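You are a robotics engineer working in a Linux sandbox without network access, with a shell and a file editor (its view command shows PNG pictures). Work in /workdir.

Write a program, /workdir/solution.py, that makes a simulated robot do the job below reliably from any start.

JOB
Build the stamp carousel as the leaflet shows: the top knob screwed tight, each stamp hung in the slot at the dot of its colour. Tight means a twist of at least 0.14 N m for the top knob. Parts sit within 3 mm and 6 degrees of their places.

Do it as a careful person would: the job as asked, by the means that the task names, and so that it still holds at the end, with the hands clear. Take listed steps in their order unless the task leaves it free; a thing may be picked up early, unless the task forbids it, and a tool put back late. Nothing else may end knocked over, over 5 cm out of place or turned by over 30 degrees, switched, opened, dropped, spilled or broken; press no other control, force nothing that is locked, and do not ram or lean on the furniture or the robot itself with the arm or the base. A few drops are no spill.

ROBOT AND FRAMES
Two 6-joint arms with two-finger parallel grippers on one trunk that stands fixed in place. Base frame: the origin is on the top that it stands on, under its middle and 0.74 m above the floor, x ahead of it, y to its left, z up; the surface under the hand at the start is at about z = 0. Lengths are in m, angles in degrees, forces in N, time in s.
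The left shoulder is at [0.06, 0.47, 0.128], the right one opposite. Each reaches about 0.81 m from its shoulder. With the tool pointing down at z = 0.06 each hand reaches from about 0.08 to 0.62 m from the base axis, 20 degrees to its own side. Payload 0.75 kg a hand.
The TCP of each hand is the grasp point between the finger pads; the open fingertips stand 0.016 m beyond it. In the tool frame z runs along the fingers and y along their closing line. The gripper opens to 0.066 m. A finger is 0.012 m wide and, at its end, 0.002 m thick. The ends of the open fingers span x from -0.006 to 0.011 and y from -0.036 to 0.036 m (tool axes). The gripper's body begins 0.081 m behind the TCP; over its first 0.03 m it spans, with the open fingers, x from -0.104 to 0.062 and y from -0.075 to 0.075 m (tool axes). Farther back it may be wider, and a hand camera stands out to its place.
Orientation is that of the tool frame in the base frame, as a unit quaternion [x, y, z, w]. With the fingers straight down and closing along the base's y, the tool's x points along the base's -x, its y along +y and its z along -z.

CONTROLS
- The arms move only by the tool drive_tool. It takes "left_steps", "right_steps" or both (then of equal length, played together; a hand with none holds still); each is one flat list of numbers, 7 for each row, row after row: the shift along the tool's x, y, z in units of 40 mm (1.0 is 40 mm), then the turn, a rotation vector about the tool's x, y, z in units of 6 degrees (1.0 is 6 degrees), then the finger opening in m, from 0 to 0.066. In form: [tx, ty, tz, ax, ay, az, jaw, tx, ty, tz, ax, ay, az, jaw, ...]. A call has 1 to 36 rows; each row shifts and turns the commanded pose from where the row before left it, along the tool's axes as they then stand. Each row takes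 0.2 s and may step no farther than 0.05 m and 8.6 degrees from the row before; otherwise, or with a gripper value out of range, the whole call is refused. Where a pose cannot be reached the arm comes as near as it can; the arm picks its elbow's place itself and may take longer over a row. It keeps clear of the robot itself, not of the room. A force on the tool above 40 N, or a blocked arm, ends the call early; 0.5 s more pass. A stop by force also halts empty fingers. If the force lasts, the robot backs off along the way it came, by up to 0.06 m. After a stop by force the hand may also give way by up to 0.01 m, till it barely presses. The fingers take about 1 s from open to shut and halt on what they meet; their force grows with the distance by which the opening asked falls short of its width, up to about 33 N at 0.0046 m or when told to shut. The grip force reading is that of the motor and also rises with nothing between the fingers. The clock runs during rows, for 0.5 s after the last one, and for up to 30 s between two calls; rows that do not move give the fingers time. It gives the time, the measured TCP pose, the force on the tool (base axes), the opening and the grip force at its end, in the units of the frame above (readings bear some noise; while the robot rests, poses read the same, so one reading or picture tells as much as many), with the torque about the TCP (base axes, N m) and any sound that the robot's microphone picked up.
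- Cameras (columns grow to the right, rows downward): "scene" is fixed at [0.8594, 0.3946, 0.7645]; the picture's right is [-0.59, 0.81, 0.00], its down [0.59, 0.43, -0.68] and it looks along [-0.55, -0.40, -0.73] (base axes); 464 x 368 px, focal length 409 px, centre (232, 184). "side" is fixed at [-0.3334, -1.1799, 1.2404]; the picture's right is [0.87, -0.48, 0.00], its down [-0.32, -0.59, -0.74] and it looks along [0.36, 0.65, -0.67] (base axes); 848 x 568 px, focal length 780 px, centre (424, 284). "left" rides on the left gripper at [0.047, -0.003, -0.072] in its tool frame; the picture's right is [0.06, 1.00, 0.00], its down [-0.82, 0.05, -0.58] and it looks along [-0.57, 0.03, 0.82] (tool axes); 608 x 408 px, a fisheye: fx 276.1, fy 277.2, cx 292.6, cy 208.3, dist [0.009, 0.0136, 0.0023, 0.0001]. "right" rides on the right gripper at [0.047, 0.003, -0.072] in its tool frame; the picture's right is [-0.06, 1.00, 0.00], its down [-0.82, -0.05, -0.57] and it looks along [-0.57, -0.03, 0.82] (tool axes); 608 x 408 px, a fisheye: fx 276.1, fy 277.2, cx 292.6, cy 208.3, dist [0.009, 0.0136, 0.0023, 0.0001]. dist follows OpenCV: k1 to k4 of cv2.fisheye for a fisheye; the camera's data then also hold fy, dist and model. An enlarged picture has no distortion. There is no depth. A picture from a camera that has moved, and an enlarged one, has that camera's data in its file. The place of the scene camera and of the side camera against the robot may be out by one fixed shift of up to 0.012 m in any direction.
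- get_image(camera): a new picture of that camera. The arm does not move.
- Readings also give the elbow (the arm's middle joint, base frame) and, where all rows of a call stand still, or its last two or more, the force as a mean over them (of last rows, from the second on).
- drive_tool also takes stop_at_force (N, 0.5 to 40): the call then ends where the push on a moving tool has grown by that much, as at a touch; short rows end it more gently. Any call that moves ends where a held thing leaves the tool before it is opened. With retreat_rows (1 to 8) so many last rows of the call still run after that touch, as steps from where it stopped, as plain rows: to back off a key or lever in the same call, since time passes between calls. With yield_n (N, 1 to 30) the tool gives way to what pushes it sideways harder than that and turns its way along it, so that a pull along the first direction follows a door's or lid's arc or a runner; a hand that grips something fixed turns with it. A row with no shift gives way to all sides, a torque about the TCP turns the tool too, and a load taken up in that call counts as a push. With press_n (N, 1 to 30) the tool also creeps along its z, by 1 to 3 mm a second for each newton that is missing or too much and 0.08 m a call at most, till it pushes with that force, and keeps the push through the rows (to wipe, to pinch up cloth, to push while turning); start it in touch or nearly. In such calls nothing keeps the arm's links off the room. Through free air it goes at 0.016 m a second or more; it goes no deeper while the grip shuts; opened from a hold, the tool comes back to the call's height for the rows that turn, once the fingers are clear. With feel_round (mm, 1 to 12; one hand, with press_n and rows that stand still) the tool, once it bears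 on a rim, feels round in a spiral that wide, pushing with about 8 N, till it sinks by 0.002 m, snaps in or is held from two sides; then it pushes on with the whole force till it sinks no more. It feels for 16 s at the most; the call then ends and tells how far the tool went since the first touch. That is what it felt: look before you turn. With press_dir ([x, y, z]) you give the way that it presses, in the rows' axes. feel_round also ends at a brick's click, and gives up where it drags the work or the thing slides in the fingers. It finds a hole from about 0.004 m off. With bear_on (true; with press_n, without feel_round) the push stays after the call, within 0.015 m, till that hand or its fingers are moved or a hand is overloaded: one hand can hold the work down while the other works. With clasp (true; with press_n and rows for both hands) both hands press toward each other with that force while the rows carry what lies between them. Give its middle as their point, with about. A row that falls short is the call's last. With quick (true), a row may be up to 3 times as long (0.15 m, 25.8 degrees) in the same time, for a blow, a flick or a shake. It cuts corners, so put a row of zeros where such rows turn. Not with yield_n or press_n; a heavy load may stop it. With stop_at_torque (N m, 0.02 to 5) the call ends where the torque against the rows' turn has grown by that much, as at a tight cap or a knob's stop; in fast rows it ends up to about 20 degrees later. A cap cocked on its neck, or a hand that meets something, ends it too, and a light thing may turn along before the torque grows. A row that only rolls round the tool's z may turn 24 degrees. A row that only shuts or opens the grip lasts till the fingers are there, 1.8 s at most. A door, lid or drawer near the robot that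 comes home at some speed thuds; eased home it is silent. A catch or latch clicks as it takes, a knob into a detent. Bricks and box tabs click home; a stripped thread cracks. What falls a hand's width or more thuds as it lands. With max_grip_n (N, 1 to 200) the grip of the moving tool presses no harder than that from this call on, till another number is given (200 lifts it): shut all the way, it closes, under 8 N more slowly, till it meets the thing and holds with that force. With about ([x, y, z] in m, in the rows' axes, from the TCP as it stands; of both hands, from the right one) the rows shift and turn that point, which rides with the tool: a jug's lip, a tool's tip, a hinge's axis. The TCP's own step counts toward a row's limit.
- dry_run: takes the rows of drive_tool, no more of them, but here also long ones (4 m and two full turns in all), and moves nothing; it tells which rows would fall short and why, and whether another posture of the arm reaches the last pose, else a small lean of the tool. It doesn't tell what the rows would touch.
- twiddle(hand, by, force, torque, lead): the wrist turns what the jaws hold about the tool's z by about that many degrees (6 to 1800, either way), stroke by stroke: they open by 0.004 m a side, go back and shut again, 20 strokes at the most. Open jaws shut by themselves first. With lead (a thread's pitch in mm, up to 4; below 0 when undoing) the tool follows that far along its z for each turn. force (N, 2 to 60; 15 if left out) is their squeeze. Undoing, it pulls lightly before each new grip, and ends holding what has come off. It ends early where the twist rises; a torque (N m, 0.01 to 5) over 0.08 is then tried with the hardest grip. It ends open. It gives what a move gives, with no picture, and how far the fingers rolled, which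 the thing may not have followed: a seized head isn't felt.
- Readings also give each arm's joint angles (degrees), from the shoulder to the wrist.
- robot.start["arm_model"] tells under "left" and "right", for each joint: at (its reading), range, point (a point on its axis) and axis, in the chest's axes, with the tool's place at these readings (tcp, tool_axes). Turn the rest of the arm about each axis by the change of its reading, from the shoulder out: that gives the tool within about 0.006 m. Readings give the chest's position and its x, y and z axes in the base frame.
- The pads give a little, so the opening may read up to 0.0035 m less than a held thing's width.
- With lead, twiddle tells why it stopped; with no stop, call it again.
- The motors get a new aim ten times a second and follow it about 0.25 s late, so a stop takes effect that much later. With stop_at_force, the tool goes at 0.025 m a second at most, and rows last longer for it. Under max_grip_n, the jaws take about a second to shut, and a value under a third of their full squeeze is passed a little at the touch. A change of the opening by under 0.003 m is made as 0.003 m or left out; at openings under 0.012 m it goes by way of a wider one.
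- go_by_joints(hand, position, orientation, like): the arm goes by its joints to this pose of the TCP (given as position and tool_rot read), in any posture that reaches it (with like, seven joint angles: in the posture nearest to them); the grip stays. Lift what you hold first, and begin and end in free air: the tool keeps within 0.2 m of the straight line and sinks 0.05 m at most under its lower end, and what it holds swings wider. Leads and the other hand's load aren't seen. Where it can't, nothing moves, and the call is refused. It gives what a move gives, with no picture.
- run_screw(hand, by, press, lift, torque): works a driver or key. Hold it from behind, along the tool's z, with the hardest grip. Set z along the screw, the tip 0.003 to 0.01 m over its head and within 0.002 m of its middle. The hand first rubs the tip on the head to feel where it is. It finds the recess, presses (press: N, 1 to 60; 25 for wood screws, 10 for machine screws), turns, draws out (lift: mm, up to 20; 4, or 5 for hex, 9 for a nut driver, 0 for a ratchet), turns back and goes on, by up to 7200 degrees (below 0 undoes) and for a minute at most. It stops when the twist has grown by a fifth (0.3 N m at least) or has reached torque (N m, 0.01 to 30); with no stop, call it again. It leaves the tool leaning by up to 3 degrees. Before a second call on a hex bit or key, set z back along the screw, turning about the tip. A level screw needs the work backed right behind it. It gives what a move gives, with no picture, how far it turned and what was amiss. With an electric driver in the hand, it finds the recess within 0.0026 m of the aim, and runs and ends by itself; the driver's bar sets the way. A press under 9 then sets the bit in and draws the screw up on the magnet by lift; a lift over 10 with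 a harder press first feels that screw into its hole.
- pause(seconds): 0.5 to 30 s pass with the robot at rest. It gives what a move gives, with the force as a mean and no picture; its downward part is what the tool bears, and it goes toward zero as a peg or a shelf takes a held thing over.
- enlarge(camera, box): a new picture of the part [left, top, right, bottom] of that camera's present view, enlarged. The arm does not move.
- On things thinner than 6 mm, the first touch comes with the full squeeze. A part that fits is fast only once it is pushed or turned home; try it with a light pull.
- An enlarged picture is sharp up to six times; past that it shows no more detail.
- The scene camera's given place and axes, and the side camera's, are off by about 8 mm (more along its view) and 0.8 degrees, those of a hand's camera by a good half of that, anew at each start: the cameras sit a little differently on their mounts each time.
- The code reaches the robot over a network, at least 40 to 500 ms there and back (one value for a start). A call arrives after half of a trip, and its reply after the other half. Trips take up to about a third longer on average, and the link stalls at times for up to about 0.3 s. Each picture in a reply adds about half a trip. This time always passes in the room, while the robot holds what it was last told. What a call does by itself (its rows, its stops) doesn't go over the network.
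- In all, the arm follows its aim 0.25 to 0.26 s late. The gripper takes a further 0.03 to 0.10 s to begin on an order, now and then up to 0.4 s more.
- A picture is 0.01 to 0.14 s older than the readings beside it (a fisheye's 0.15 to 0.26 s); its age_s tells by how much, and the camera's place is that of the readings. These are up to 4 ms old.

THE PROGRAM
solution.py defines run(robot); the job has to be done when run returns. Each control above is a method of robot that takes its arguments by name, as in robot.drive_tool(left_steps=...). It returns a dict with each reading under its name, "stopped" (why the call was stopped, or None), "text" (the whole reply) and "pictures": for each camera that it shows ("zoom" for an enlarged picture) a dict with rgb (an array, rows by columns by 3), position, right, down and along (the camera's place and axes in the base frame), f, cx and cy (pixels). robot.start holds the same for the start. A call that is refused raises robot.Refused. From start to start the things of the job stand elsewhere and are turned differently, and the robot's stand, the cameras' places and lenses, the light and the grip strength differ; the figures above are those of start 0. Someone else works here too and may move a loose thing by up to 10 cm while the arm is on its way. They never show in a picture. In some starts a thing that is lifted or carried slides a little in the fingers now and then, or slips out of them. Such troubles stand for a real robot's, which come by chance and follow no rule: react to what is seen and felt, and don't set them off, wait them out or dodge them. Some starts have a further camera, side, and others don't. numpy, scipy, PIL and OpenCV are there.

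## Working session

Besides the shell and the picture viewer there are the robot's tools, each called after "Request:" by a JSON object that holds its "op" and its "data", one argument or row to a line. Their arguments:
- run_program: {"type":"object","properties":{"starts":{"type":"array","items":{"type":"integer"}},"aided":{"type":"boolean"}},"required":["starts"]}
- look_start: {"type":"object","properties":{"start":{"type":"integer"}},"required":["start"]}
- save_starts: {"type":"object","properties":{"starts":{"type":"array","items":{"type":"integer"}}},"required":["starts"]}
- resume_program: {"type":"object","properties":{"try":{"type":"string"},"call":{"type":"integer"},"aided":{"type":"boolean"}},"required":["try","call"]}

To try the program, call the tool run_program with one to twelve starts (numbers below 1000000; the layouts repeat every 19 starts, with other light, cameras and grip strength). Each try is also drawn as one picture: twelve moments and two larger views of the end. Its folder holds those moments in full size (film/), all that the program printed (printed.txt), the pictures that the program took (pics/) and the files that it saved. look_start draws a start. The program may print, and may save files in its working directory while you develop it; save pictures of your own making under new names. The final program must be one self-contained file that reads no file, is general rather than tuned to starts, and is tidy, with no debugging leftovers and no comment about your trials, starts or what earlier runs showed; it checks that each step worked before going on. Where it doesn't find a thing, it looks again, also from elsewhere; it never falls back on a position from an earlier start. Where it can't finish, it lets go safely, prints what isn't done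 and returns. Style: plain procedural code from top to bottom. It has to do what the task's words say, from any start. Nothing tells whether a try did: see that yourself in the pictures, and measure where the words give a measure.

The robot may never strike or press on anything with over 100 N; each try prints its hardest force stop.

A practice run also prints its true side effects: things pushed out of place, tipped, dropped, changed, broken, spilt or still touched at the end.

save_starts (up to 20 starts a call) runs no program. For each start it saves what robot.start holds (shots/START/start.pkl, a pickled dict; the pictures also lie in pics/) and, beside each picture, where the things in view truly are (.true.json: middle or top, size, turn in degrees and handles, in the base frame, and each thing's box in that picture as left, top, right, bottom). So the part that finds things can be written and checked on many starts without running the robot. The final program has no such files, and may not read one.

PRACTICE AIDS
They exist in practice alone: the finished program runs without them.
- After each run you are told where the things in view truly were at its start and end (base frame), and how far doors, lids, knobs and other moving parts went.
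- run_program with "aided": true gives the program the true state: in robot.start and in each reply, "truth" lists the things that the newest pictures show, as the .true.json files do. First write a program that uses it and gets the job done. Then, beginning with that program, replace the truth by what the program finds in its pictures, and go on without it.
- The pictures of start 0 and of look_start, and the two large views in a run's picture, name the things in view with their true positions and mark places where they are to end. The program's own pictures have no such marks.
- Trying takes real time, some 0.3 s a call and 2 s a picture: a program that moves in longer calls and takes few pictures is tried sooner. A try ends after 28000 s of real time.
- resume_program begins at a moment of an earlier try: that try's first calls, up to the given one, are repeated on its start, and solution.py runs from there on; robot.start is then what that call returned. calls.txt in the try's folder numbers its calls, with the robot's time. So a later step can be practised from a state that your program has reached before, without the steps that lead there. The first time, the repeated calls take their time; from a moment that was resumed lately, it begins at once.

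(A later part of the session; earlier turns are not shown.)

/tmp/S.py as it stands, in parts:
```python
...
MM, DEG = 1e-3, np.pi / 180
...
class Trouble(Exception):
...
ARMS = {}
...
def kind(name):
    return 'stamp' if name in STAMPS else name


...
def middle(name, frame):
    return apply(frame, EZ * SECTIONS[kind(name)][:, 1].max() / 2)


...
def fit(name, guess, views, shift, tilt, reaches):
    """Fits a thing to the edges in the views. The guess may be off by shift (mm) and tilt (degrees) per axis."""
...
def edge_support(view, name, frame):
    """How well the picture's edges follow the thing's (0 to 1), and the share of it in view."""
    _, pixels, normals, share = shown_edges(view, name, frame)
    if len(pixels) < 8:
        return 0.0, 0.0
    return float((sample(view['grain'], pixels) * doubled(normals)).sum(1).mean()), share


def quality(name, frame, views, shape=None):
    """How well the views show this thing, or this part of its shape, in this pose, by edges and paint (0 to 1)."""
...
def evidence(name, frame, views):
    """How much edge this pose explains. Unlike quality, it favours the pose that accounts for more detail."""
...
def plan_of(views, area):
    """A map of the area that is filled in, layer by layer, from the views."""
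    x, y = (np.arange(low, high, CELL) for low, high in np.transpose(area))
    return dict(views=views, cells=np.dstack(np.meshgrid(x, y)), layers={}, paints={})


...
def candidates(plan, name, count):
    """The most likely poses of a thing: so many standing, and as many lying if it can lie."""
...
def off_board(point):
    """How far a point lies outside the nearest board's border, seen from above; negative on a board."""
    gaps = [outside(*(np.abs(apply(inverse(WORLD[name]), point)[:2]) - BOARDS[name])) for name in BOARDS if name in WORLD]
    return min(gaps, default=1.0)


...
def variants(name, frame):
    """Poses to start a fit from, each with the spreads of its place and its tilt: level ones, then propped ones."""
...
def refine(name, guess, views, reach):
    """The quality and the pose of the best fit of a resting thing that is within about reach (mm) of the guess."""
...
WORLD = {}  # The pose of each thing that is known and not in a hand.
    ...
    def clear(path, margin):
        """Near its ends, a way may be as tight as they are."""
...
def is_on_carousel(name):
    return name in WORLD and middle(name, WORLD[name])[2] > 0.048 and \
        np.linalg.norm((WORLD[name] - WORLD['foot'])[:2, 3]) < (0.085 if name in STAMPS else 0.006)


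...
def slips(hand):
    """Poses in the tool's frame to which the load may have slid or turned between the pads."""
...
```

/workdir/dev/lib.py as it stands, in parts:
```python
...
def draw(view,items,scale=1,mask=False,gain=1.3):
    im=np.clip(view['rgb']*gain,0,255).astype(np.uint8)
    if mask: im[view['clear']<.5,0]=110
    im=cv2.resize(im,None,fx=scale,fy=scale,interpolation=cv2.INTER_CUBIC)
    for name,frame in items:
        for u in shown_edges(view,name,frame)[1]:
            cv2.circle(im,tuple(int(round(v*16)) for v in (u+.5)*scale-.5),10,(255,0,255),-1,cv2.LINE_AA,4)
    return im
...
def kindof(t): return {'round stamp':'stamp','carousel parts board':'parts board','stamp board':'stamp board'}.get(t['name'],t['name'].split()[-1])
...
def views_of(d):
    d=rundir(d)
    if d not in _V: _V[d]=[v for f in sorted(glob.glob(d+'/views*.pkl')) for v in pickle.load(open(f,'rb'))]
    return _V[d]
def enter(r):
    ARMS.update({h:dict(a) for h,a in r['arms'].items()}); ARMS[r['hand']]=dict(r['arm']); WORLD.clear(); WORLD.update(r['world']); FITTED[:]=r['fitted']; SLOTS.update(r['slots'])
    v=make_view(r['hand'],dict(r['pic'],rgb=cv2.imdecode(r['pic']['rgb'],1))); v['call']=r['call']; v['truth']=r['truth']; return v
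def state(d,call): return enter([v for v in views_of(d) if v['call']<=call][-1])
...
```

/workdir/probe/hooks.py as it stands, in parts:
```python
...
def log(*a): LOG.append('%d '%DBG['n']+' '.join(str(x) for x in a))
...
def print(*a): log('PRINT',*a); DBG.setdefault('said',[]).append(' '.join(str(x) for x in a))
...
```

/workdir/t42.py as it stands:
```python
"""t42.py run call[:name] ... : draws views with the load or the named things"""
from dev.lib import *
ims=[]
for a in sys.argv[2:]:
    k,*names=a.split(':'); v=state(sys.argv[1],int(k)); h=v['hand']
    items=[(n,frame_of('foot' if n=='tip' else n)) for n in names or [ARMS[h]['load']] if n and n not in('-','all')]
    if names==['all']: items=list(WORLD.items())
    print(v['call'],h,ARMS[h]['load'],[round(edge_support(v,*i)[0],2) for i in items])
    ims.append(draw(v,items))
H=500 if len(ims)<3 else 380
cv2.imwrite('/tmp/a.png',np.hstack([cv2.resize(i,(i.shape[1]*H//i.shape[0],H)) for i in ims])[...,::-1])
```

```bash
cd /workdir && sed -n 322,340p runs/033_start67/log.txt | cut -c1-170; python t42.py 033_start67 393:white 398 399 401; grep -n "" runs/033_start67/calls.txt | sed -n 396,412p | cut -c1-150
```

```text
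391   refine white q 0.94 [-0.2 -0.1 0.3] [0.0 -0.0 -0.0]
392   slide r [270 -145 98] short [-1.0 -0.4 -0.6][-0.2 0.1 -0.1] [0 0 3] w40.2 g0
393   refine white q 0.87 [0.3 -0.3 -0.4] [0.0 -0.0 0.0]
394   slide r [270 -145 82] short [0.3 -0.7 0.8][-0.2 0.1 -0.0] [0 0 3] w40.2 g0
395   slide r [270 -145 74] short [0.1 -0.9 -0.4][-0.3 0.2 -0.0] [1 2 3] w40.2 g0
396   jaw 0 [-2 -2 1] w22.1 g33
397   slide r [270 -145 98] short [0.8 1.3 1.2][0.2 -0.1 -0.1] [1 1 -5] w22.1 g33
398   load white [-19.8 -0.7 -7.1][1.8 -23.9 2.0] True sup 0.76
398  turn white white @-128 +0
398 PRINT Trying again: the white stamp cannot be hung in this grip
399   load white [1.4 -0.6 -3.4][0.4 0.0 0.7] True sup 0.91
401   load white [0.3 -0.3 -0.6][0.2 -0.1 0.3] True sup 0.81
402   slide r [149 -154 60] short [-1.4 0.1 -2.9][-0.1 0.1 -0.1] [2 1 6] w22.1 g33
403   slide r [149 -154 54] short [-4.7 -1.5 -7.0][-0.8 0.3 0.8] [4 -2 18] w22.3 g33
404   jaw 40 [2 0 4] w40.4 g0
405   slide r [174 -153 109] short [1.9 0.0 0.2][0.1 -0.0 -0.5] [0 0 -5] w40.4 g0
420   carousel [-0.1 0.6 -0.2] tilt[0.1 -0.2] yaw 0.3 sup 0.77
420   noted white False None sup 0.30
420   review True missing []
393 right None [0.84]
398 right white [0.61]
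399 right white [0.76]
401 right white [0.81]
396:396 799.4 s drive_tool
397:397 801.2 s drive_tool
398:398 801.2 s enlarge
399:399 802.2 s enlarge
400:400 807.6 s drive_tool
401:401 807.7 s enlarge
402:402 809.4 s drive_tool
403:403 810.7 s drive_tool
404:404 812.1 s drive_tool
405:405 813.9 s drive_tool
406:406 819.4 s drive_tool
407:407 823.5 s drive_tool
408:408 823.5 s get_image
409:409 826.8 s drive_tool
410:410 826.9 s get_image
411:411 830.4 s drive_tool
412:412 830.5 s get_image
```

View /tmp/a.png

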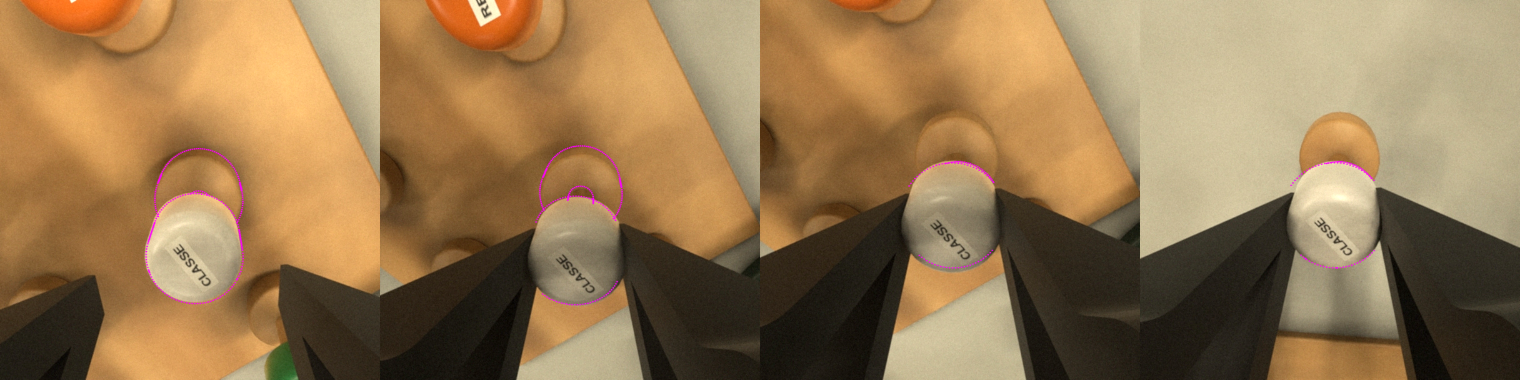

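```bash
cd /workdir && grep -h " load " runs/03[23]*/log.txt | awk '{print}' | python -c "
import sys,re
n=0
for l in sys.stdin:
    v=[float(x) for x in re.findall(r'-?\d+\.\d+',l)]; n+=1
    if max(abs(x) for x in v[:3])>2.5 or max(abs(x) for x in v[3:6])>4 or v[6]<.6: print(l.strip())
print(n)
"; grep -c "" runs/03[23]*/log.txt
```

```text
137   load plate [1.1 -0.1 4.0][-0.2 0.1 -1.7] True sup 0.82
236   load dish [-1.5 -0.1 3.5][0.4 -2.5 0.1] True sup 0.78
393   load brown [-19.8 -0.0 -3.8][-0.0 -23.2 -0.0] True sup 0.70
351   load brown [0.0 0.0 -0.2][-0.0 -0.0 -0.0] True sup 0.54
360   load brown [0.1 -0.0 -0.2][0.0 -0.0 -0.0] True sup 0.56
369   load brown [0.0 -0.0 -0.1][-0.0 -0.0 -0.0] True sup 0.49
372   load brown [-22.8 -0.5 -4.3][-0.9 -24.6 -1.0] True sup 0.58
405   load brown [0.0 -0.0 -0.1][0.0 -0.0 0.0] True sup 0.50
439   load brown [0.2 0.0 0.0][0.0 0.2 -0.0] True sup 0.57
442   load brown [-0.0 -0.0 0.1][0.0 0.0 0.0] True sup 0.53
464   load white [-21.9 -0.0 -5.6][0.0 -23.7 -0.0] True sup 0.64
566   load purple [0.0 -0.0 0.0][-0.0 0.0 -0.0] True sup 0.52
569   load purple [-0.0 -0.0 0.0][0.0 0.0 -0.0] True sup 0.49
592   load blue [-22.6 -1.2 -6.4][-0.3 -26.0 -0.2] True sup 0.66
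663   load green [0.1 -0.1 -0.0][0.0 0.0 -0.0] True sup 0.54
666   load green [-0.0 0.0 0.0][-0.0 0.0 -0.0] True sup 0.49
688   load yellow [0.0 0.0 -0.0][-0.0 -0.0 -0.0] True sup 0.59
691   load yellow [-21.2 -0.5 -7.6][0.6 -24.4 0.6] True sup 0.72
724   load yellow [-0.0 -0.0 0.0][0.0 0.0 -0.0] True sup 0.53
746   load orange [0.0 -0.0 -0.0][-0.0 0.0 -0.0] True sup 0.57
749   load orange [-22.0 -0.8 -6.7][0.7 -24.5 0.8] True sup 0.73
779   load orange [-0.1 2.1 0.2][-0.1 0.0 0.0] True sup 0.59
782   load orange [-21.8 -0.6 -6.8][0.8 -24.4 0.9] True sup 0.74
823   load red [-21.8 0.0 -7.7][0.2 -25.1 0.1] True sup 0.61
857   load red [0.0 -0.0 -0.0][-0.0 0.0 0.0] True sup 0.49
253   load knob [-0.1 0.1 -0.0][-0.1 -0.2 -0.0] True sup 0.58
260   load knob [0.2 -0.0 -0.0][0.1 -0.3 0.0] True sup 0.57
363   load brown [-20.2 0.0 -3.8][0.0 -23.6 -0.1] True sup 0.69
136   load plate [1.3 0.0 -0.7][-1.4 2.8 -4.7] True sup 0.74
239   load knob [0.8 0.3 2.0][-0.7 6.1 -2.4] True sup 0.78
264   load knob [-0.1 0.0 0.0][-0.0 -0.2 -0.0] True sup 0.54
360   load brown [-18.6 -0.2 -3.7][0.2 -21.9 0.2] True sup 0.69
279   load brown [-19.9 -0.1 -4.2][0.2 -23.3 0.3] True sup 0.72
218   load knob [-0.0 0.1 0.0][-0.1 -0.1 -0.0] True sup 0.59
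311   load brown [-18.3 0.3 -5.0][-0.4 -22.0 -0.4] True sup 0.72
73   load column [2.8 -0.2 -1.8][0.1 3.6 -0.2] True sup 0.84
213   load knob [0.0 0.0 -0.1][-0.1 -0.1 -0.0] True sup 0.56
294   load knob [-0.1 0.0 -0.0][0.0 -0.0 0.0] True sup 0.59
183   load collar [1.9 0.0 -5.8][-0.1 3.1 0.1] True sup 0.96
188   load collar [0.1 -0.0 -1.0][0.1 2.5 -0.1] True sup 0.59
208   load dish [0.2 0.2 6.3][-0.0 -2.2 0.0] True sup 0.82
249   load knob [1.0 0.2 2.3][-0.6 6.1 -1.9] True sup 0.94
587   load blue [-0.0 -0.2 3.0][0.3 -0.0 0.0] True sup 0.90
179   load collar [0.2 -0.0 -0.1][0.1 0.7 -0.1] True sup 0.58
238   load knob [-0.0 0.1 0.1][-0.3 -0.2 -0.0] True sup 0.52
134   load plate [-0.1 -0.0 -0.2][-0.2 2.2 6.4] True sup 0.76
166   load collar [-0.0 0.0 -0.0][0.0 -0.2 0.0] True sup 0.58
225   load knob [0.7 -0.7 1.0][-0.1 4.8 -0.4] True sup 0.89
251   load knob [-0.1 0.0 0.0][-0.1 -0.8 -0.0] True sup 0.52
398   load white [-19.8 -0.7 -7.1][1.8 -23.9 2.0] True sup 0.76
399   load white [1.4 -0.6 -3.4][0.4 0.0 0.7] True sup 0.91
512   load blue [-19.5 -0.9 -7.0][1.5 -22.5 1.7] True sup 0.92
513   load blue [1.2 -0.6 -3.5][0.6 -1.4 1.0] True sup 0.93
572   load blue [-1.3 0.1 8.5][-0.0 10.8 0.2] True sup 0.87
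605   load blue [0.3 1.6 3.1][-1.8 0.8 0.1] True sup 0.76
83   load bearing [-0.2 -0.1 3.7][0.2 -1.6 -0.2] True sup 0.90
548
runs/032_start36/log.txt:359
runs/032_start37/log.txt:635
runs/032_start38/log.txt:319
runs/032_start44/log.txt:318
runs/032_start50/log.txt:255
runs/032_start53/log.txt:295
runs/033_start57/log.txt:39
runs/033_start58/log.txt:557
runs/033_start59/log.txt:598
runs/033_start63/log.txt:717
runs/033_start66/log.txt:549
runs/033_start67/log.txt:741
runs/033_start68/log.txt:49
runs/033_start70/log.txt:97
```

```bash
cd /workdir && cat > t65.py <<'E'
"""slip hypotheses on all logged load views"""
from dev.lib import *
import re,dev.lib as L
for d in sorted(glob.glob('runs/03[2-9]*')):
    d=d.split('/')[-1]
    if len(sys.argv)>1 and d.split('start')[1] not in sys.argv[1].split(','): continue
    calls=[int(l.split()[0]) for l in open('runs/'+d+'/log.txt') if ' load ' in l]
    for r in views_of(d):
        if r['call'] in calls and r['arm']['load']:
            v=enter(r); h=v['hand']; a=ARMS[h]; v=dict(v,camera=a['mount']); n=a['load']
            def fitted(start):
                f=fit(n,start,[v],(2,.7,2),(2,4,4),(3,2,1.2,.7,.5)); return edge_support(v,n,f)[0],evidence(n,f,[v]),f
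            s0,e0,f0=fitted(a['held'])
            if s0<.75:
                fs=[fitted(s) for s in slips(h)]; bs=max(fs,key=lambda t:t[0]); be=max(fs,key=lambda t:t[1])
                def show(t): return 's%.2f e%.0f d%.0f/%.0f'%(t[0],t[1],np.linalg.norm((t[2]-a['held'])[:3,3])/MM,np.linalg.norm(np.cross(t[2][:3,2],a['held'][:3,2]))/DEG)
                if bs[0]>s0+.05 or be[1]>1.07*e0: print(d[4:],r['call'],n,show((s0,e0,f0)),'| sup:',show(bs),'| ev:',show(be),flush=True)
    L._V.clear()
E
python t65.py
```

```text
start36 273 knob s0.69 e78 d0/0 | sup: s0.70 e78 d0/0 | ev: s0.65 e103 d3/16
start36 277 knob s0.68 e75 d0/0 | sup: s0.68 e75 d0/0 | ev: s0.58 e96 d3/20
start36 393 brown s0.53 e71 d0/0 | sup: s0.69 e43 d20/23 | ev: s0.53 e71 d0/0
start37 265 knob s0.74 e93 d0/0 | sup: s0.74 e92 d0/0 | ev: s0.64 e109 d3/15
start37 372 brown s0.44 e56 d0/0 | sup: s0.51 e45 d23/24 | ev: s0.44 e57 d1/0
start37 464 white s0.50 e72 d0/0 | sup: s0.61 e65 d22/23 | ev: s0.50 e72 d0/0
start37 592 blue s0.56 e85 d0/0 | sup: s0.66 e56 d24/25 | ev: s0.56 e85 d0/0
start37 691 yellow s0.47 e64 d0/0 | sup: s0.76 e86 d23/24 | ev: s0.76 e86 d23/24
start37 724 yellow s0.54 e80 d0/0 | sup: s0.67 e70 d23/24 | ev: s0.54 e80 d0/0
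start37 746 orange s0.58 e89 d0/0 | sup: s0.64 e66 d23/24 | ev: s0.58 e89 d0/0
start37 749 orange s0.47 e63 d0/0 | sup: s0.72 e78 d23/24 | ev: s0.72 e78 d23/24
start37 779 orange s0.59 e93 d2/0 | sup: s0.67 e73 d23/24 | ev: s0.59 e93 d2/0
start37 782 orange s0.32 e28 d1/1 | sup: s0.69 e77 d23/23 | ev: s0.69 e77 d23/23
start37 823 red s0.49 e67 d0/0 | sup: s0.61 e62 d24/24 | ev: s0.49 e67 d0/0
start37 857 red s0.49 e68 d0/0 | sup: s0.63 e65 d23/24 | ev: s0.49 e68 d0/0
start38 248 knob s0.66 e74 d0/0 | sup: s0.66 e74 d0/0 | ev: s0.61 e105 d3/20
start38 253 knob s0.59 e63 d0/0 | sup: s0.59 e63 d0/0 | ev: s0.52 e80 d3/17
start38 260 knob s0.60 e63 d0/0 | sup: s0.60 e63 d0/0 | ev: s0.51 e80 d3/18
start38 363 brown s0.56 e80 d0/0 | sup: s0.74 e47 d20/23 | ev: s0.56 e80 d0/0
start44 136 plate s0.27 e53 d1/3 | sup: s0.74 e413 d1/3 | ev: s0.74 e413 d1/3
start44 260 knob s0.66 e76 d0/0 | sup: s0.66 e76 d0/0 | ev: s0.61 e99 d2/14
start44 264 knob s0.54 e57 d0/0 | sup: s0.54 e57 d0/0 | ev: s0.47 e68 d3/17
start44 360 brown s0.54 e71 d0/0 | sup: s0.68 e42 d19/21 | ev: s0.54 e71 d0/0
start50 196 knob s0.72 e89 d1/3 | sup: s0.72 e91 d1/3 | ev: s0.64 e113 d3/20
start50 279 brown s0.48 e61 d0/0 | sup: s0.72 e45 d20/23 | ev: s0.48 e61 d0/0
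start53 214 knob s0.73 e94 d0/0 | sup: s0.73 e94 d0/0 | ev: s0.60 e105 d3/19
start53 311 brown s0.61 e86 d0/0 | sup: s0.69 e44 d19/21 | ev: s0.61 e86 d0/0
start58 209 knob s0.73 e92 d0/0 | sup: s0.73 e92 d0/0 | ev: s0.63 e107 d2/14
start59 290 knob s0.70 e81 d0/1 | sup: s0.71 e80 d0/0 | ev: s0.66 e112 d2/15
start59 294 knob s0.59 e63 d0/0 | sup: s0.59 e63 d0/0 | ev: s0.53 e80 d2/14
start63 208 dish s0.48 e201 d5/3 | sup: s0.81 e472 d6/2 | ev: s0.81 e472 d6/2
start66 232 knob s0.67 e82 d0/0 | sup: s0.67 e81 d0/1 | ev: s0.64 e115 d3/18
start66 238 knob s0.47 e48 d0/0 | sup: s0.50 e51 d0/1 | ev: s0.45 e63 d2/14
start67 134 plate s0.25 e37 d0/2 | sup: s0.76 e381 d0/2 | ev: s0.76 e381 d0/2
start67 246 knob s0.62 e63 d0/0 | sup: s0.66 e110 d3/19 | ev: s0.66 e110 d3/19
start67 251 knob s0.50 e45 d0/1 | sup: s0.58 e91 d3/17 | ev: s0.58 e91 d3/17
start67 398 white s0.67 e103 d0/1 | sup: s0.84 e63 d21/22 | ev: s0.67 e103 d0/1
start67 512 blue s0.72 e117 d0/0 | sup: s0.91 e71 d21/22 | ev: s0.72 e117 d0/0
start67 572 blue s0.67 e100 d2/4 | sup: s0.87 e138 d9/11 | ev: s0.87 e138 d9/11
start67 628 green s0.72 e118 d1/1 | sup: s0.78 e71 d20/21 | ev: s0.72 e118 d1/1
```

```bash
cd /workdir && sed -n 520,600p runs/033_start59/log.txt | grep -v "slide" | cut -c1-170; python t42.py 033_start59 640:blue
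```

```text
610   carousel [0.1 -0.5 0.9] tilt[0.3 -0.2] yaw 0.0 sup 0.72
610   in slot [0.1 -0.1 4.5] slip [-0.0 0.0 0.0]
612   jaw 40 [0 -2 4] w40.3 g0
614   carousel [-0.0 -0.1 1.3] tilt[0.4 -0.4] yaw -0.3 sup 0.64
615   noted white True [-1.7 1.0 -0.0] sup 0.88
615 ===== purple t=1265 cpu=250 wall=3874
617   refine purple q 0.68 [0.4 0.8 0.7] [-0.5 0.5 -0.0]
619   refine purple q 0.60 [-0.2 -0.2 -0.3] [-0.1 0.0 -0.0]
622   jaw 0 [0 1 2] w22.0 g31
625   carousel [-0.0 0.2 0.7] tilt[-0.5 -0.5] yaw -0.1 sup 0.93
625   in slot [5.2 -0.0 1.6] slip [0.1 0.2 0.2]
628   carousel [-0.1 -0.2 0.9] tilt[-0.9 -1.2] yaw 0.8 sup 0.92
628   in slot [-0.0 -0.7 4.2] slip [-0.1 -0.0 0.3]
630   jaw 40 [-2 3 1] w39.9 g0
632   carousel [0.2 0.4 1.3] tilt[-0.3 -0.7] yaw -0.6 sup 0.73
633   noted purple True [-1.4 0.3 -0.5] sup 0.92
635   carousel [-0.0 -0.0 2.1] tilt[0.0 -0.1] yaw -0.0 sup 0.92
635   noted brown True [-1.1 -0.1 -0.4] sup 0.86
635   noted white True [-2.0 1.3 0.2] sup 0.88
635   noted purple True [-1.6 0.2 -0.4] sup 0.91
635   noted blue False [0.8 -2.5 -0.4] sup 0.95
635   noted green False [2.0 -1.9 -0.5] sup 0.87
635   noted yellow False None sup 0.34
635   noted orange False None sup 0.31
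635   noted red True [1.2 1.0 -0.7] sup 0.94
635 ===== blue t=1290 cpu=254 wall=3935
638   refine blue q 0.47 [0.6 0.5 0.4] [2.1 -2.1 0.0]
640   refine blue q 0.26 [0.0 0.4 -0.8] [0.6 0.2 0.0]
640 PRINT Trying again: the blue is not where it was
655   carousel [0.6 -1.3 0.1] tilt[-0.1 -0.2] yaw -0.0 sup 0.51
655   noted blue True [1.9 -1.0 -0.4] sup 0.79
655   review True missing ['yellow', 'orange']
655 ===== green t=1348 cpu=270 wall=4036
657   refine green q 0.48 [0.3 -0.1 -0.1] [-0.1 -1.2 -0.0]
659   refine green q 0.38 [0.4 -0.2 0.3] [-0.8 -2.0 -0.0]
662   jaw 0 [0 -4 0] w22.0 g32
665   carousel [-0.5 0.1 -0.4] tilt[-1.0 -0.1] yaw 0.1 sup 0.52
665   in slot [2.6 -0.9 4.5] slip [-0.6 -0.4 0.5]
668   carousel [0.0 -0.1 -0.2] tilt[-1.1 0.0] yaw -0.3 sup 0.57
668   in slot [-0.2 0.2 6.8] slip [0.0 0.0 -0.0]
670   jaw 40 [-1 -4 0] w40.3 g0
672   carousel [-0.0 0.2 0.8] tilt[-0.4 -0.0] yaw 0.2 sup 0.63
673   noted green True [-0.8 0.8 -0.7] sup 0.97
673 ===== yellow t=1385 cpu=273 wall=4130
690   carousel [0.3 -0.2 -0.1] tilt[-0.1 -0.1] yaw -0.0 sup 0.40
690   noted yellow True [0.5 0.8 -0.4] sup 0.89
690   review True missing ['orange']
690 ===== orange t=1429 cpu=284 wall=4216
706   carousel [0.0 -0.0 -0.1] tilt[-0.2 -0.1] yaw -0.1 sup 0.46
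706   noted orange True [-1.3 -0.7 -0.1] sup 0.92
706   review True missing []
708   carousel [-0.3 -0.6 2.0] tilt[0.1 0.2] yaw -0.0 sup 0.98
708   noted brown True [-1.0 -1.9 -0.5] sup 0.90
708   noted white True [-1.1 0.6 -0.2] sup 0.85
708   noted purple False [5.2 -0.9 0.1] sup 0.47
708   noted blue True [1.7 -1.0 -0.3] sup 0.74
708   noted green True [-0.4 1.5 -0.5] sup 0.94
708   noted yellow True [0.0 1.2 -0.2] sup 0.98
708   noted orange True [-1.8 -0.5 -0.3] sup 0.92
708   noted red True [-0.2 -0.6 -0.5] sup 0.95
709 PRINT Not fitted: purple
709 ===== end t=1487 cpu=287 wall=4319
640 right None [0.55]
```

View /tmp/a.png

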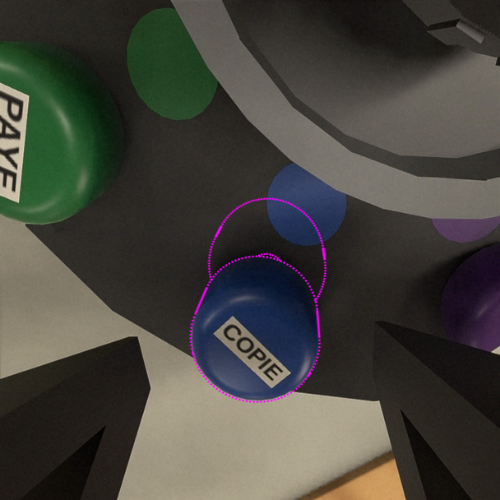

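```bash
cd /workdir && cat > t66.py <<'E'
"""close-up refits on all logged approach views: plain refine against a local search"""
from dev.lib import *
import re,dev.lib as L,S
for d in sorted(glob.glob('runs/03[2-9]*')):
    d=d.split('/')[-1]
    if len(sys.argv)>1 and d.split('start')[1] not in sys.argv[1].split(','): continue
    calls={int(l.split()[0]):l.split()[2] for l in open('runs/'+d+'/log.txt') if ' refine ' in l}
    for r in views_of(d):
        n=calls.get(r['call'])
        if n in r['world'] and n not in('foot','plate') and r['pic'].get('model')!='fisheye':
            v=enter(r); b=WORLD[n]
            if is_on_carousel(n): continue
            m,f=refine(n,b,[v],8)
            if m<.6 or n=='column':
                t0=time.time(); plan=plan_of([v],middle(n,b)[:2]+np.outer([-1,1],[.06,.06]))
                m2,f2=max((refine(n,g,[v],8) for g in candidates(plan,n,2)),key=lambda p:p[0])
                T=[t for t in v['truth'] or [] if kindof(t)==kind(n)]; T=min(T,key=lambda t:np.linalg.norm(t['centre']-middle(n,b))) if T else None
                def show(m,f): return '%.2f %s %.0f'%(m,((middle(n,f)-(T['centre'] if T else middle(n,b)))/MM).round(),np.arccos(np.clip(f[2,2],-1,1))/DEG)
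                print(d[4:],r['call'],n,show(0,b),'|',show(m,f),'|',show(m2,f2),'|',T and T['tilt'],'%.0fs'%(time.time()-t0),flush=True)
    L._V.clear()
E
python t66.py
```

```text
start36 54 column 0.00 [ 3. -3.  0.] 0 | 1.07 [ 4. -2.  0.] 0 | 1.07 [ 4. -2.  0.] 0 | 0 1s
start36 56 column 0.00 [ 4. -2.  0.] 0 | 1.06 [ 5. -2.  1.] 0 | 1.06 [ 5. -2.  1.] 0 | 0 0s
start36 221 dish 0.00 [ 2. -4. -2.] 16 | 0.53 [ 1. -5.  0.] 14 | 0.84 [ 1. -4.  2.] 15 | 15 1s
start36 223 dish 0.00 [ 1. -4.  2.] 15 | 0.48 [-0. -8. -2.] 8 | 0.48 [-0. -8. -3.] 7 | 15 1s
start37 81 column 0.00 [-7. -2.  0.] 0 | 1.05 [-8. -3. -1.] 0 | 1.05 [-8. -3. -1.] 0 | 0 0s
start37 83 column 0.00 [-8. -3. -1.] 0 | 1.03 [-7. -3.  0.] 0 | 1.03 [-7. -3.  0.] 0 | 0 0s
start37 170 collar 0.00 [-6. -1.  0.] 0 | 0.57 [-6. -1.  0.] 0 | 0.57 [-6. -1.  0.] 0 | 0 0s
start37 508 white 0.00 [-7.  0.  1.] 94 | 0.24 [-7.  0.  1.] 94 | 0.12 [  6. -14.   1.] 94 | 94 1s
start37 529 white 0.00 [-7.  0.  1.] 94 | 0.25 [-7.  0.  1.] 94 | 0.14 [ -9. -34.   1.] 95 | 94 1s
start37 550 white 0.00 [-7. -0.  2.] 94 | 0.24 [-7.  0.  1.] 94 | 0.13 [ -8. -35.   1.] 94 | 94 1s
start38 54 column 0.00 [-5. -1. -0.] 0 | 1.11 [-4. -2.  0.] 0 | 1.11 [-4. -2.  0.] 0 | 0 2s
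start38 56 column 0.00 [-4. -2.  0.] 0 | 1.10 [-4. -1.  1.] 0 | 1.10 [-4. -1.  1.] 0 | 0 2s
start44 54 column 0.00 [-1.  5. -0.] 0 | 1.08 [-2.  5.  1.] 0 | 1.08 [-2.  5.  1.] 0 | 0 0s
start44 56 column 0.00 [-2.  5.  1.] 0 | 1.10 [-2.  5.  1.] 0 | 1.10 [-2.  5.  1.] 0 | 0 2s
start44 188 dish 0.00 [ 3.  4. -1.] 14 | 0.43 [2. 5. 2.] 18 | 0.76 [ 2.  4. -0.] 13 | 13 2s
start44 218 knob 0.00 [2. 4. 0.] 180 | 0.53 [2. 4. 0.] 180 | 0.53 [2. 4. 0.] 180 | 180 1s
start44 232 knob 0.00 [4. 6. 1.] 90 | 0.51 [3. 4. 2.] 89 | 0.24 [ 3.  4. -1.] 0 | 82 1s
start44 234 knob 0.00 [3. 4. 2.] 89 | 0.57 [3. 5. 2.] 89 | 0.16 [ 3.  7. -2.] 0 | 82 1s
start50 40 column 0.00 [ 4. -4.  0.] 0 | 1.16 [ 5. -3.  0.] 0 | 1.16 [ 5. -3.  0.] 0 | 0 1s
start50 42 column 0.00 [ 5. -3.  0.] 0 | 1.14 [ 5. -3.  0.] 0 | 1.14 [ 5. -3.  0.] 0 | 0 1s
start50 155 dish 0.00 [-1. -3. -0.] 13 | 0.46 [-1. -8. -3.] 7 | 0.45 [-2. -8. -6.] 0 | 13 2s
start53 53 column 0.00 [-7.  1.  1.] 0 | 1.06 [-7.  2.  0.] 0 | 1.06 [-7.  2.  0.] 0 | 0 1s
start53 55 column 0.00 [-7.  2.  0.] 0 | 1.04 [-6.  2.  0.] 0 | 1.04 [-6.  2.  0.] 0 | 0 2s
start58 53 column 0.00 [-5.  2.  0.] 0 | 1.08 [-4.  3.  0.] 0 | 1.08 [-4.  3.  0.] 0 | 0 0s
start58 55 column 0.00 [-4.  3.  0.] 0 | 1.07 [-4.  3.  0.] 0 | 1.07 [-4.  3.  0.] 0 | 0 1s
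start59 53 column 0.00 [1. 1. 4.] 84 | 0.74 [ 2. -3.  1.] 90 | 0.75 [ 2. -3.  1.] 90 | 90 1s
start59 55 column 0.00 [0. 1. 5.] 97 | 1.00 [ 2. -3.  2.] 90 | 0.56 [ 9. -2.  1.] 90 | 90 1s
start59 72 column 0.00 [-2.  0. 10.] 84 | 0.88 [ 2. -3.  1.] 90 | 0.88 [ 2. -3.  1.] 90 | 90 1s
start59 91 column 0.00 [ 2. -4.  1.] 90 | 0.95 [ 2. -3.  2.] 90 | 0.44 [10. -5.  1.] 90 | 90 2s
start59 109 column 0.00 [-1. -4.  6.] 84 | 0.90 [ 2. -3.  1.] 90 | 0.90 [ 2. -3.  1.] 90 | 90 2s
start59 111 column 0.00 [ 2. -3.  1.] 90 | 0.48 [ 3. -3.  1.] 90 | 0.77 [ 3. -3.  1.] 90 | 90 2s
start59 125 column 0.00 [ 2. -4.  2.] 0 | 1.01 [ 3. -4.  1.] 0 | 1.01 [ 3. -4.  1.] 0 | 180 2s
start59 127 column 0.00 [ 3. -4.  1.] 0 | 1.02 [ 3. -4.  1.] 0 | 1.01 [ 3. -4.  1.] 0 | 180 1s
start59 547 orange 0.00 [-2. -2. -0.] 0 | 0.51 [-2. -2. -0.] 0 | 0.51 [-2. -2. -0.] 0 | 0 1s
start63 54 column 0.00 [-2.  4.  0.] 0 | 0.99 [-2.  4.  1.] 0 | 0.99 [-2.  4.  1.] 0 | 0 1s
start63 56 column 0.00 [-2.  4.  1.] 0 | 1.01 [-2.  4.  1.] 0 | 1.01 [-2.  4.  1.] 0 | 0 1s
start63 225 knob 0.00 [ 3.  4. -0.] 180 | 0.44 [ 2.  5. -0.] 180 | 0.42 [2. 5. 0.] 0 | 180 1s
start63 227 knob 0.00 [ 2.  5. -0.] 180 | 0.49 [2. 5. 0.] 180 | 0.49 [2. 5. 0.] 180 | 180 1s
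start63 242 knob 0.00 [8. 7. 2.] 90 | 0.48 [3. 4. 1.] 89 | 0.19 [2. 8. 2.] 90 | 82 1s
start63 244 knob 0.00 [3. 4. 1.] 89 | 0.51 [3. 4. 1.] 89 | 0.18 [ 3.  4. -1.] 0 | 82 1s
start66 54 column 0.00 [2. 3. 0.] 0 | 1.07 [ 3.  3. -0.] 0 | 1.07 [ 3.  3. -0.] 0 | 0 2s
start66 56 column 0.00 [ 3.  3. -0.] 0 | 1.08 [3. 3. 0.] 0 | 1.08 [3. 3. 0.] 0 | 0 1s
start66 188 dish 0.00 [6. 2. 1.] 18 | 0.45 [ 6. -1. -2.] 11 | 0.79 [6. 2. 1.] 18 | 18 2s
start67 53 column 0.00 [-4.  2.  1.] 0 | 1.02 [-3.  2.  0.] 0 | 1.02 [-3.  2.  0.] 0 | 0 1s
start67 55 column 0.00 [-3.  2.  0.] 0 | 1.03 [-3.  2.  0.] 0 | 1.03 [-3.  2.  0.] 0 | 0 1s
start67 218 knob 0.00 [-0.  5.  2.] 90 | 0.45 [-1.  3.  2.] 89 | 0.18 [-1.  5. -1.] 0 | 82 1s
start67 220 knob 0.00 [-1.  3.  2.] 89 | 0.38 [-1.  2.  2.] 89 | 0.15 [-1.  3. -0.] 0 | 82 1s
start67 424 white 0.00 [-2.  2.  1.] 94 | 0.45 [-2.  2.  1.] 94 | 0.45 [-2.  2.  1.] 94 | 94 0s
start67 565 blue 0.00 [-3.  2.  4.] 93 | 0.56 [-2.  2.  2.] 93 | 0.56 [-2.  2.  2.] 93 | 84 0s
start67 567 blue 0.00 [-2.  2.  2.] 93 | 0.48 [-2.  2.  3.] 94 | 0.48 [-2.  2.  3.] 94 | 84 0s
start67 582 blue 0.00 [-0.  3.  1.] 94 | 0.53 [-0.  3.  2.] 94 | 0.55 [-0.  3.  2.] 94 | 94 0s
start68 58 column 0.00 [-9.  1.  4.] 86 | 0.95 [1. 4. 1.] 90 | 0.95 [1. 4. 1.] 90 | 90 1s
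start68 77 column 0.00 [-9.  1.  6.] 82 | 0.91 [1. 4. 1.] 90 | 0.91 [1. 4. 1.] 90 | 90 1s
start68 98 column 0.00 [8. 3. 6.] 88 | 0.95 [1. 3. 1.] 90 | 0.96 [1. 3. 1.] 90 | 90 1s
start68 100 column 0.00 [ 3. -2.  5.] 98 | 0.97 [1. 3. 1.] 90 | 0.97 [1. 3. 1.] 90 | 90 1s
start68 122 column 0.00 [-9.  2.  4.] 86 | 0.97 [1. 3. 1.] 90 | 0.47 [ 1. 15.  2.] 90 | 90 1s
start70 40 column 0.00 [-1. -1.  1.] 0 | 1.04 [-1. -0. -0.] 0 | 1.05 [-1. -0. -0.] 0 | 0 1s
start70 42 column 0.00 [-1. -0. -0.] 0 | 1.04 [-0. -0.  0.] 0 | 1.04 [-0. -0.  0.] 0 | 0 1s
start70 127 collar 0.00 [-1. -0.  0.] 90 | 0.16 [-1. -1. -0.] 90 | 0.96 [-0. -0.  1.] 0 | 0 0s
```

```bash
cd /workdir && cat > /tmp/e.py <<'E'
from dev.lib import *
ims=[]
for d,c in (('032_start36',223),('032_start50',155),('033_start66',188)):
    v=state(d,c); n='dish'; b=WORLD[n]; print(d,'gap',off_board(middle(n,b))/MM, quality(n,b,[v]))
    for s,sh,ti in variants(n,b):
        f=fit(n,s,[v],sh,ti,(8,5,3,2,1.2,.7)); print('  %.0f -> %.0f'%(np.arccos(s[2,2])/DEG,np.arccos(f[2,2])/DEG),(middle(n,f)-middle(n,b))/MM,'%.2f %.0f'%(quality(n,f,[v]),evidence(n,f,[v])))
    ims.append(draw(v,[(n,refine(n,b,[v],8)[1])]))
cv2.imwrite('/tmp/a.png',cv2.resize(np.hstack(ims)[...,::-1],None,fx=.7,fy=.7))
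E
PYTHONPATH=. python /tmp/e.py
```

```text
Traceback (most recent call last):
  File "/tmp/e.py", line 1, in <module>
    from dev.lib import *
  File "/workdir/dev/lib.py", line 2, in <module>
    import numpy as np, cv2
ModuleNotFoundError: No module named 'cv2'
```

View /tmp/a.png

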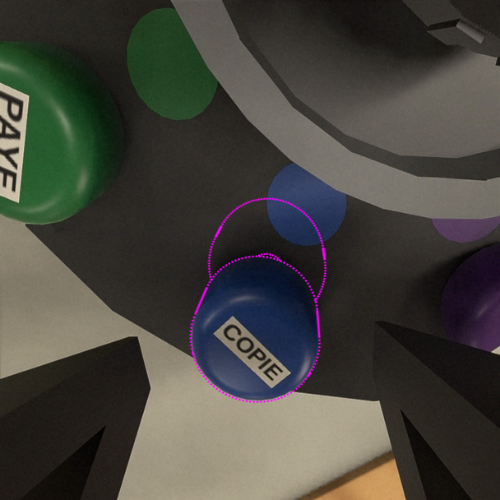

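```bash
cd /workdir && echo $PYTHONPATH; cat > /usr/local/bin/py 2>/dev/null <<'E' || echo nowrite
E
rm -f /usr/local/bin/py 2>/dev/null; cp /tmp/e.py e.py; python e.py
```

```text
nowrite
032_start36 gap 9.172593808214696 0.7338185702595073
  nan -> 0 [ 0.67 -0.97 -8.03] 0.37 151
  nan -> 180 [ -0.38   1.74 -12.87] 0.56 110
  15 -> 7 [ -1.16  -3.62 -12.51] 0.45 228
  165 -> 165 [ -1.07  -1.26 -18.77] 0.73 220
  20 -> 27 [-0.29 -0.47 -1.23] 0.41 191
  20 -> 8 [ -1.52  -3.77 -13.29] 0.48 254
  20 -> 22 [-1.38 -1.15 -6.4 ] 0.34 120
  20 -> 16 [ 0.8  -1.3  -5.45] 0.37 158
  20 -> 6 [ -0.78  -3.81 -13.23] 0.47 248
  160 -> 165 [ -1.07  -1.25 -18.74] 0.73 220
  160 -> 162 [ -0.01   1.09 -12.58] 0.48 116
  160 -> 161 [ -1.7    0.78 -12.55] 0.61 147
  160 -> 162 [  0.16  -1.08 -15.81] 0.60 150
  160 -> 166 [ -1.07  -1.33 -18.95] 0.73 219
032_start50 gap 10.87158452893841 0.7080061624660472
  nan -> 1 [ 0.55 -1.35 -6.91] 0.38 157
  nan -> 180 [  1.23  -1.19 -11.06] 0.54 103
  13 -> 16 [ 0.8  -2.65 -8.11] 0.43 213
  167 -> 167 [ -0.7   -2.13 -18.24] 0.71 213
  20 -> 20 [ 1.23 -1.44 -5.92] 0.43 212
  20 -> 6 [ -1.05  -4.53 -13.09] 0.46 233
  20 -> 22 [-1.59 -1.43 -5.81] 0.38 151
  20 -> 17 [ 1.18 -1.58 -5.85] 0.42 189
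  20 -> 7 [ -0.36  -4.33 -12.48] 0.46 236
  160 -> 167 [ -0.7   -2.07 -18.1 ] 0.71 212
  160 -> 173 [ -1.54  -3.91 -16.19] 0.62 166
  160 -> 157 [ -1.62  -1.78 -15.34] 0.65 166
  160 -> 158 [  0.44  -1.87 -15.54] 0.64 163
  160 -> 174 [  0.03  -4.06 -16.37] 0.64 172
033_start66 gap 5.025270721893543 0.7984102790313068
  0 -> 0 [-0.77  0.01 -5.56] 0.34 116
  180 -> 180 [  0.05   2.26 -12.65] 0.56 115
  18 -> 10 [  0.52  -2.55 -11.77] 0.43 210
  162 -> 162 [  0.38   0.16 -18.04] 0.73 220
  20 -> 10 [  0.4   -2.53 -11.62] 0.42 206
  20 -> 10 [ -0.03  -2.69 -11.77] 0.42 204
  20 -> 16 [-1.24 -0.69 -5.43] 0.37 157
  20 -> 17 [ 1.07 -0.25 -4.09] 0.41 191
  20 -> 11 [  0.79  -2.52 -11.97] 0.45 228
  160 -> 162 [  0.38   0.16 -18.05] 0.73 220
  160 -> 170 [ -0.45  -2.17 -15.54] 0.67 175
  160 -> 162 [  0.36  -2.18 -20.25] 0.67 181
  160 -> 160 [  0.61  -2.47 -19.62] 0.70 201
  160 -> 169 [  1.28  -1.9  -15.79] 0.71 190bash: /usr/local/bin/py: No such file or directory
/workdir/e.py:6: RuntimeWarning: invalid value encountered in arccos
  f=fit(n,s,[v],sh,ti,(8,5,3,2,1.2,.7)); print('  %.0f -> %.0f'%(np.arccos(s[2,2])/DEG,np.arccos(f[2,2])/DEG),(middle(n,f)-middle(n,b))/MM,'%.2f %.0f'%(quality(n,f,[v]),evidence(n,f,[v])))
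```

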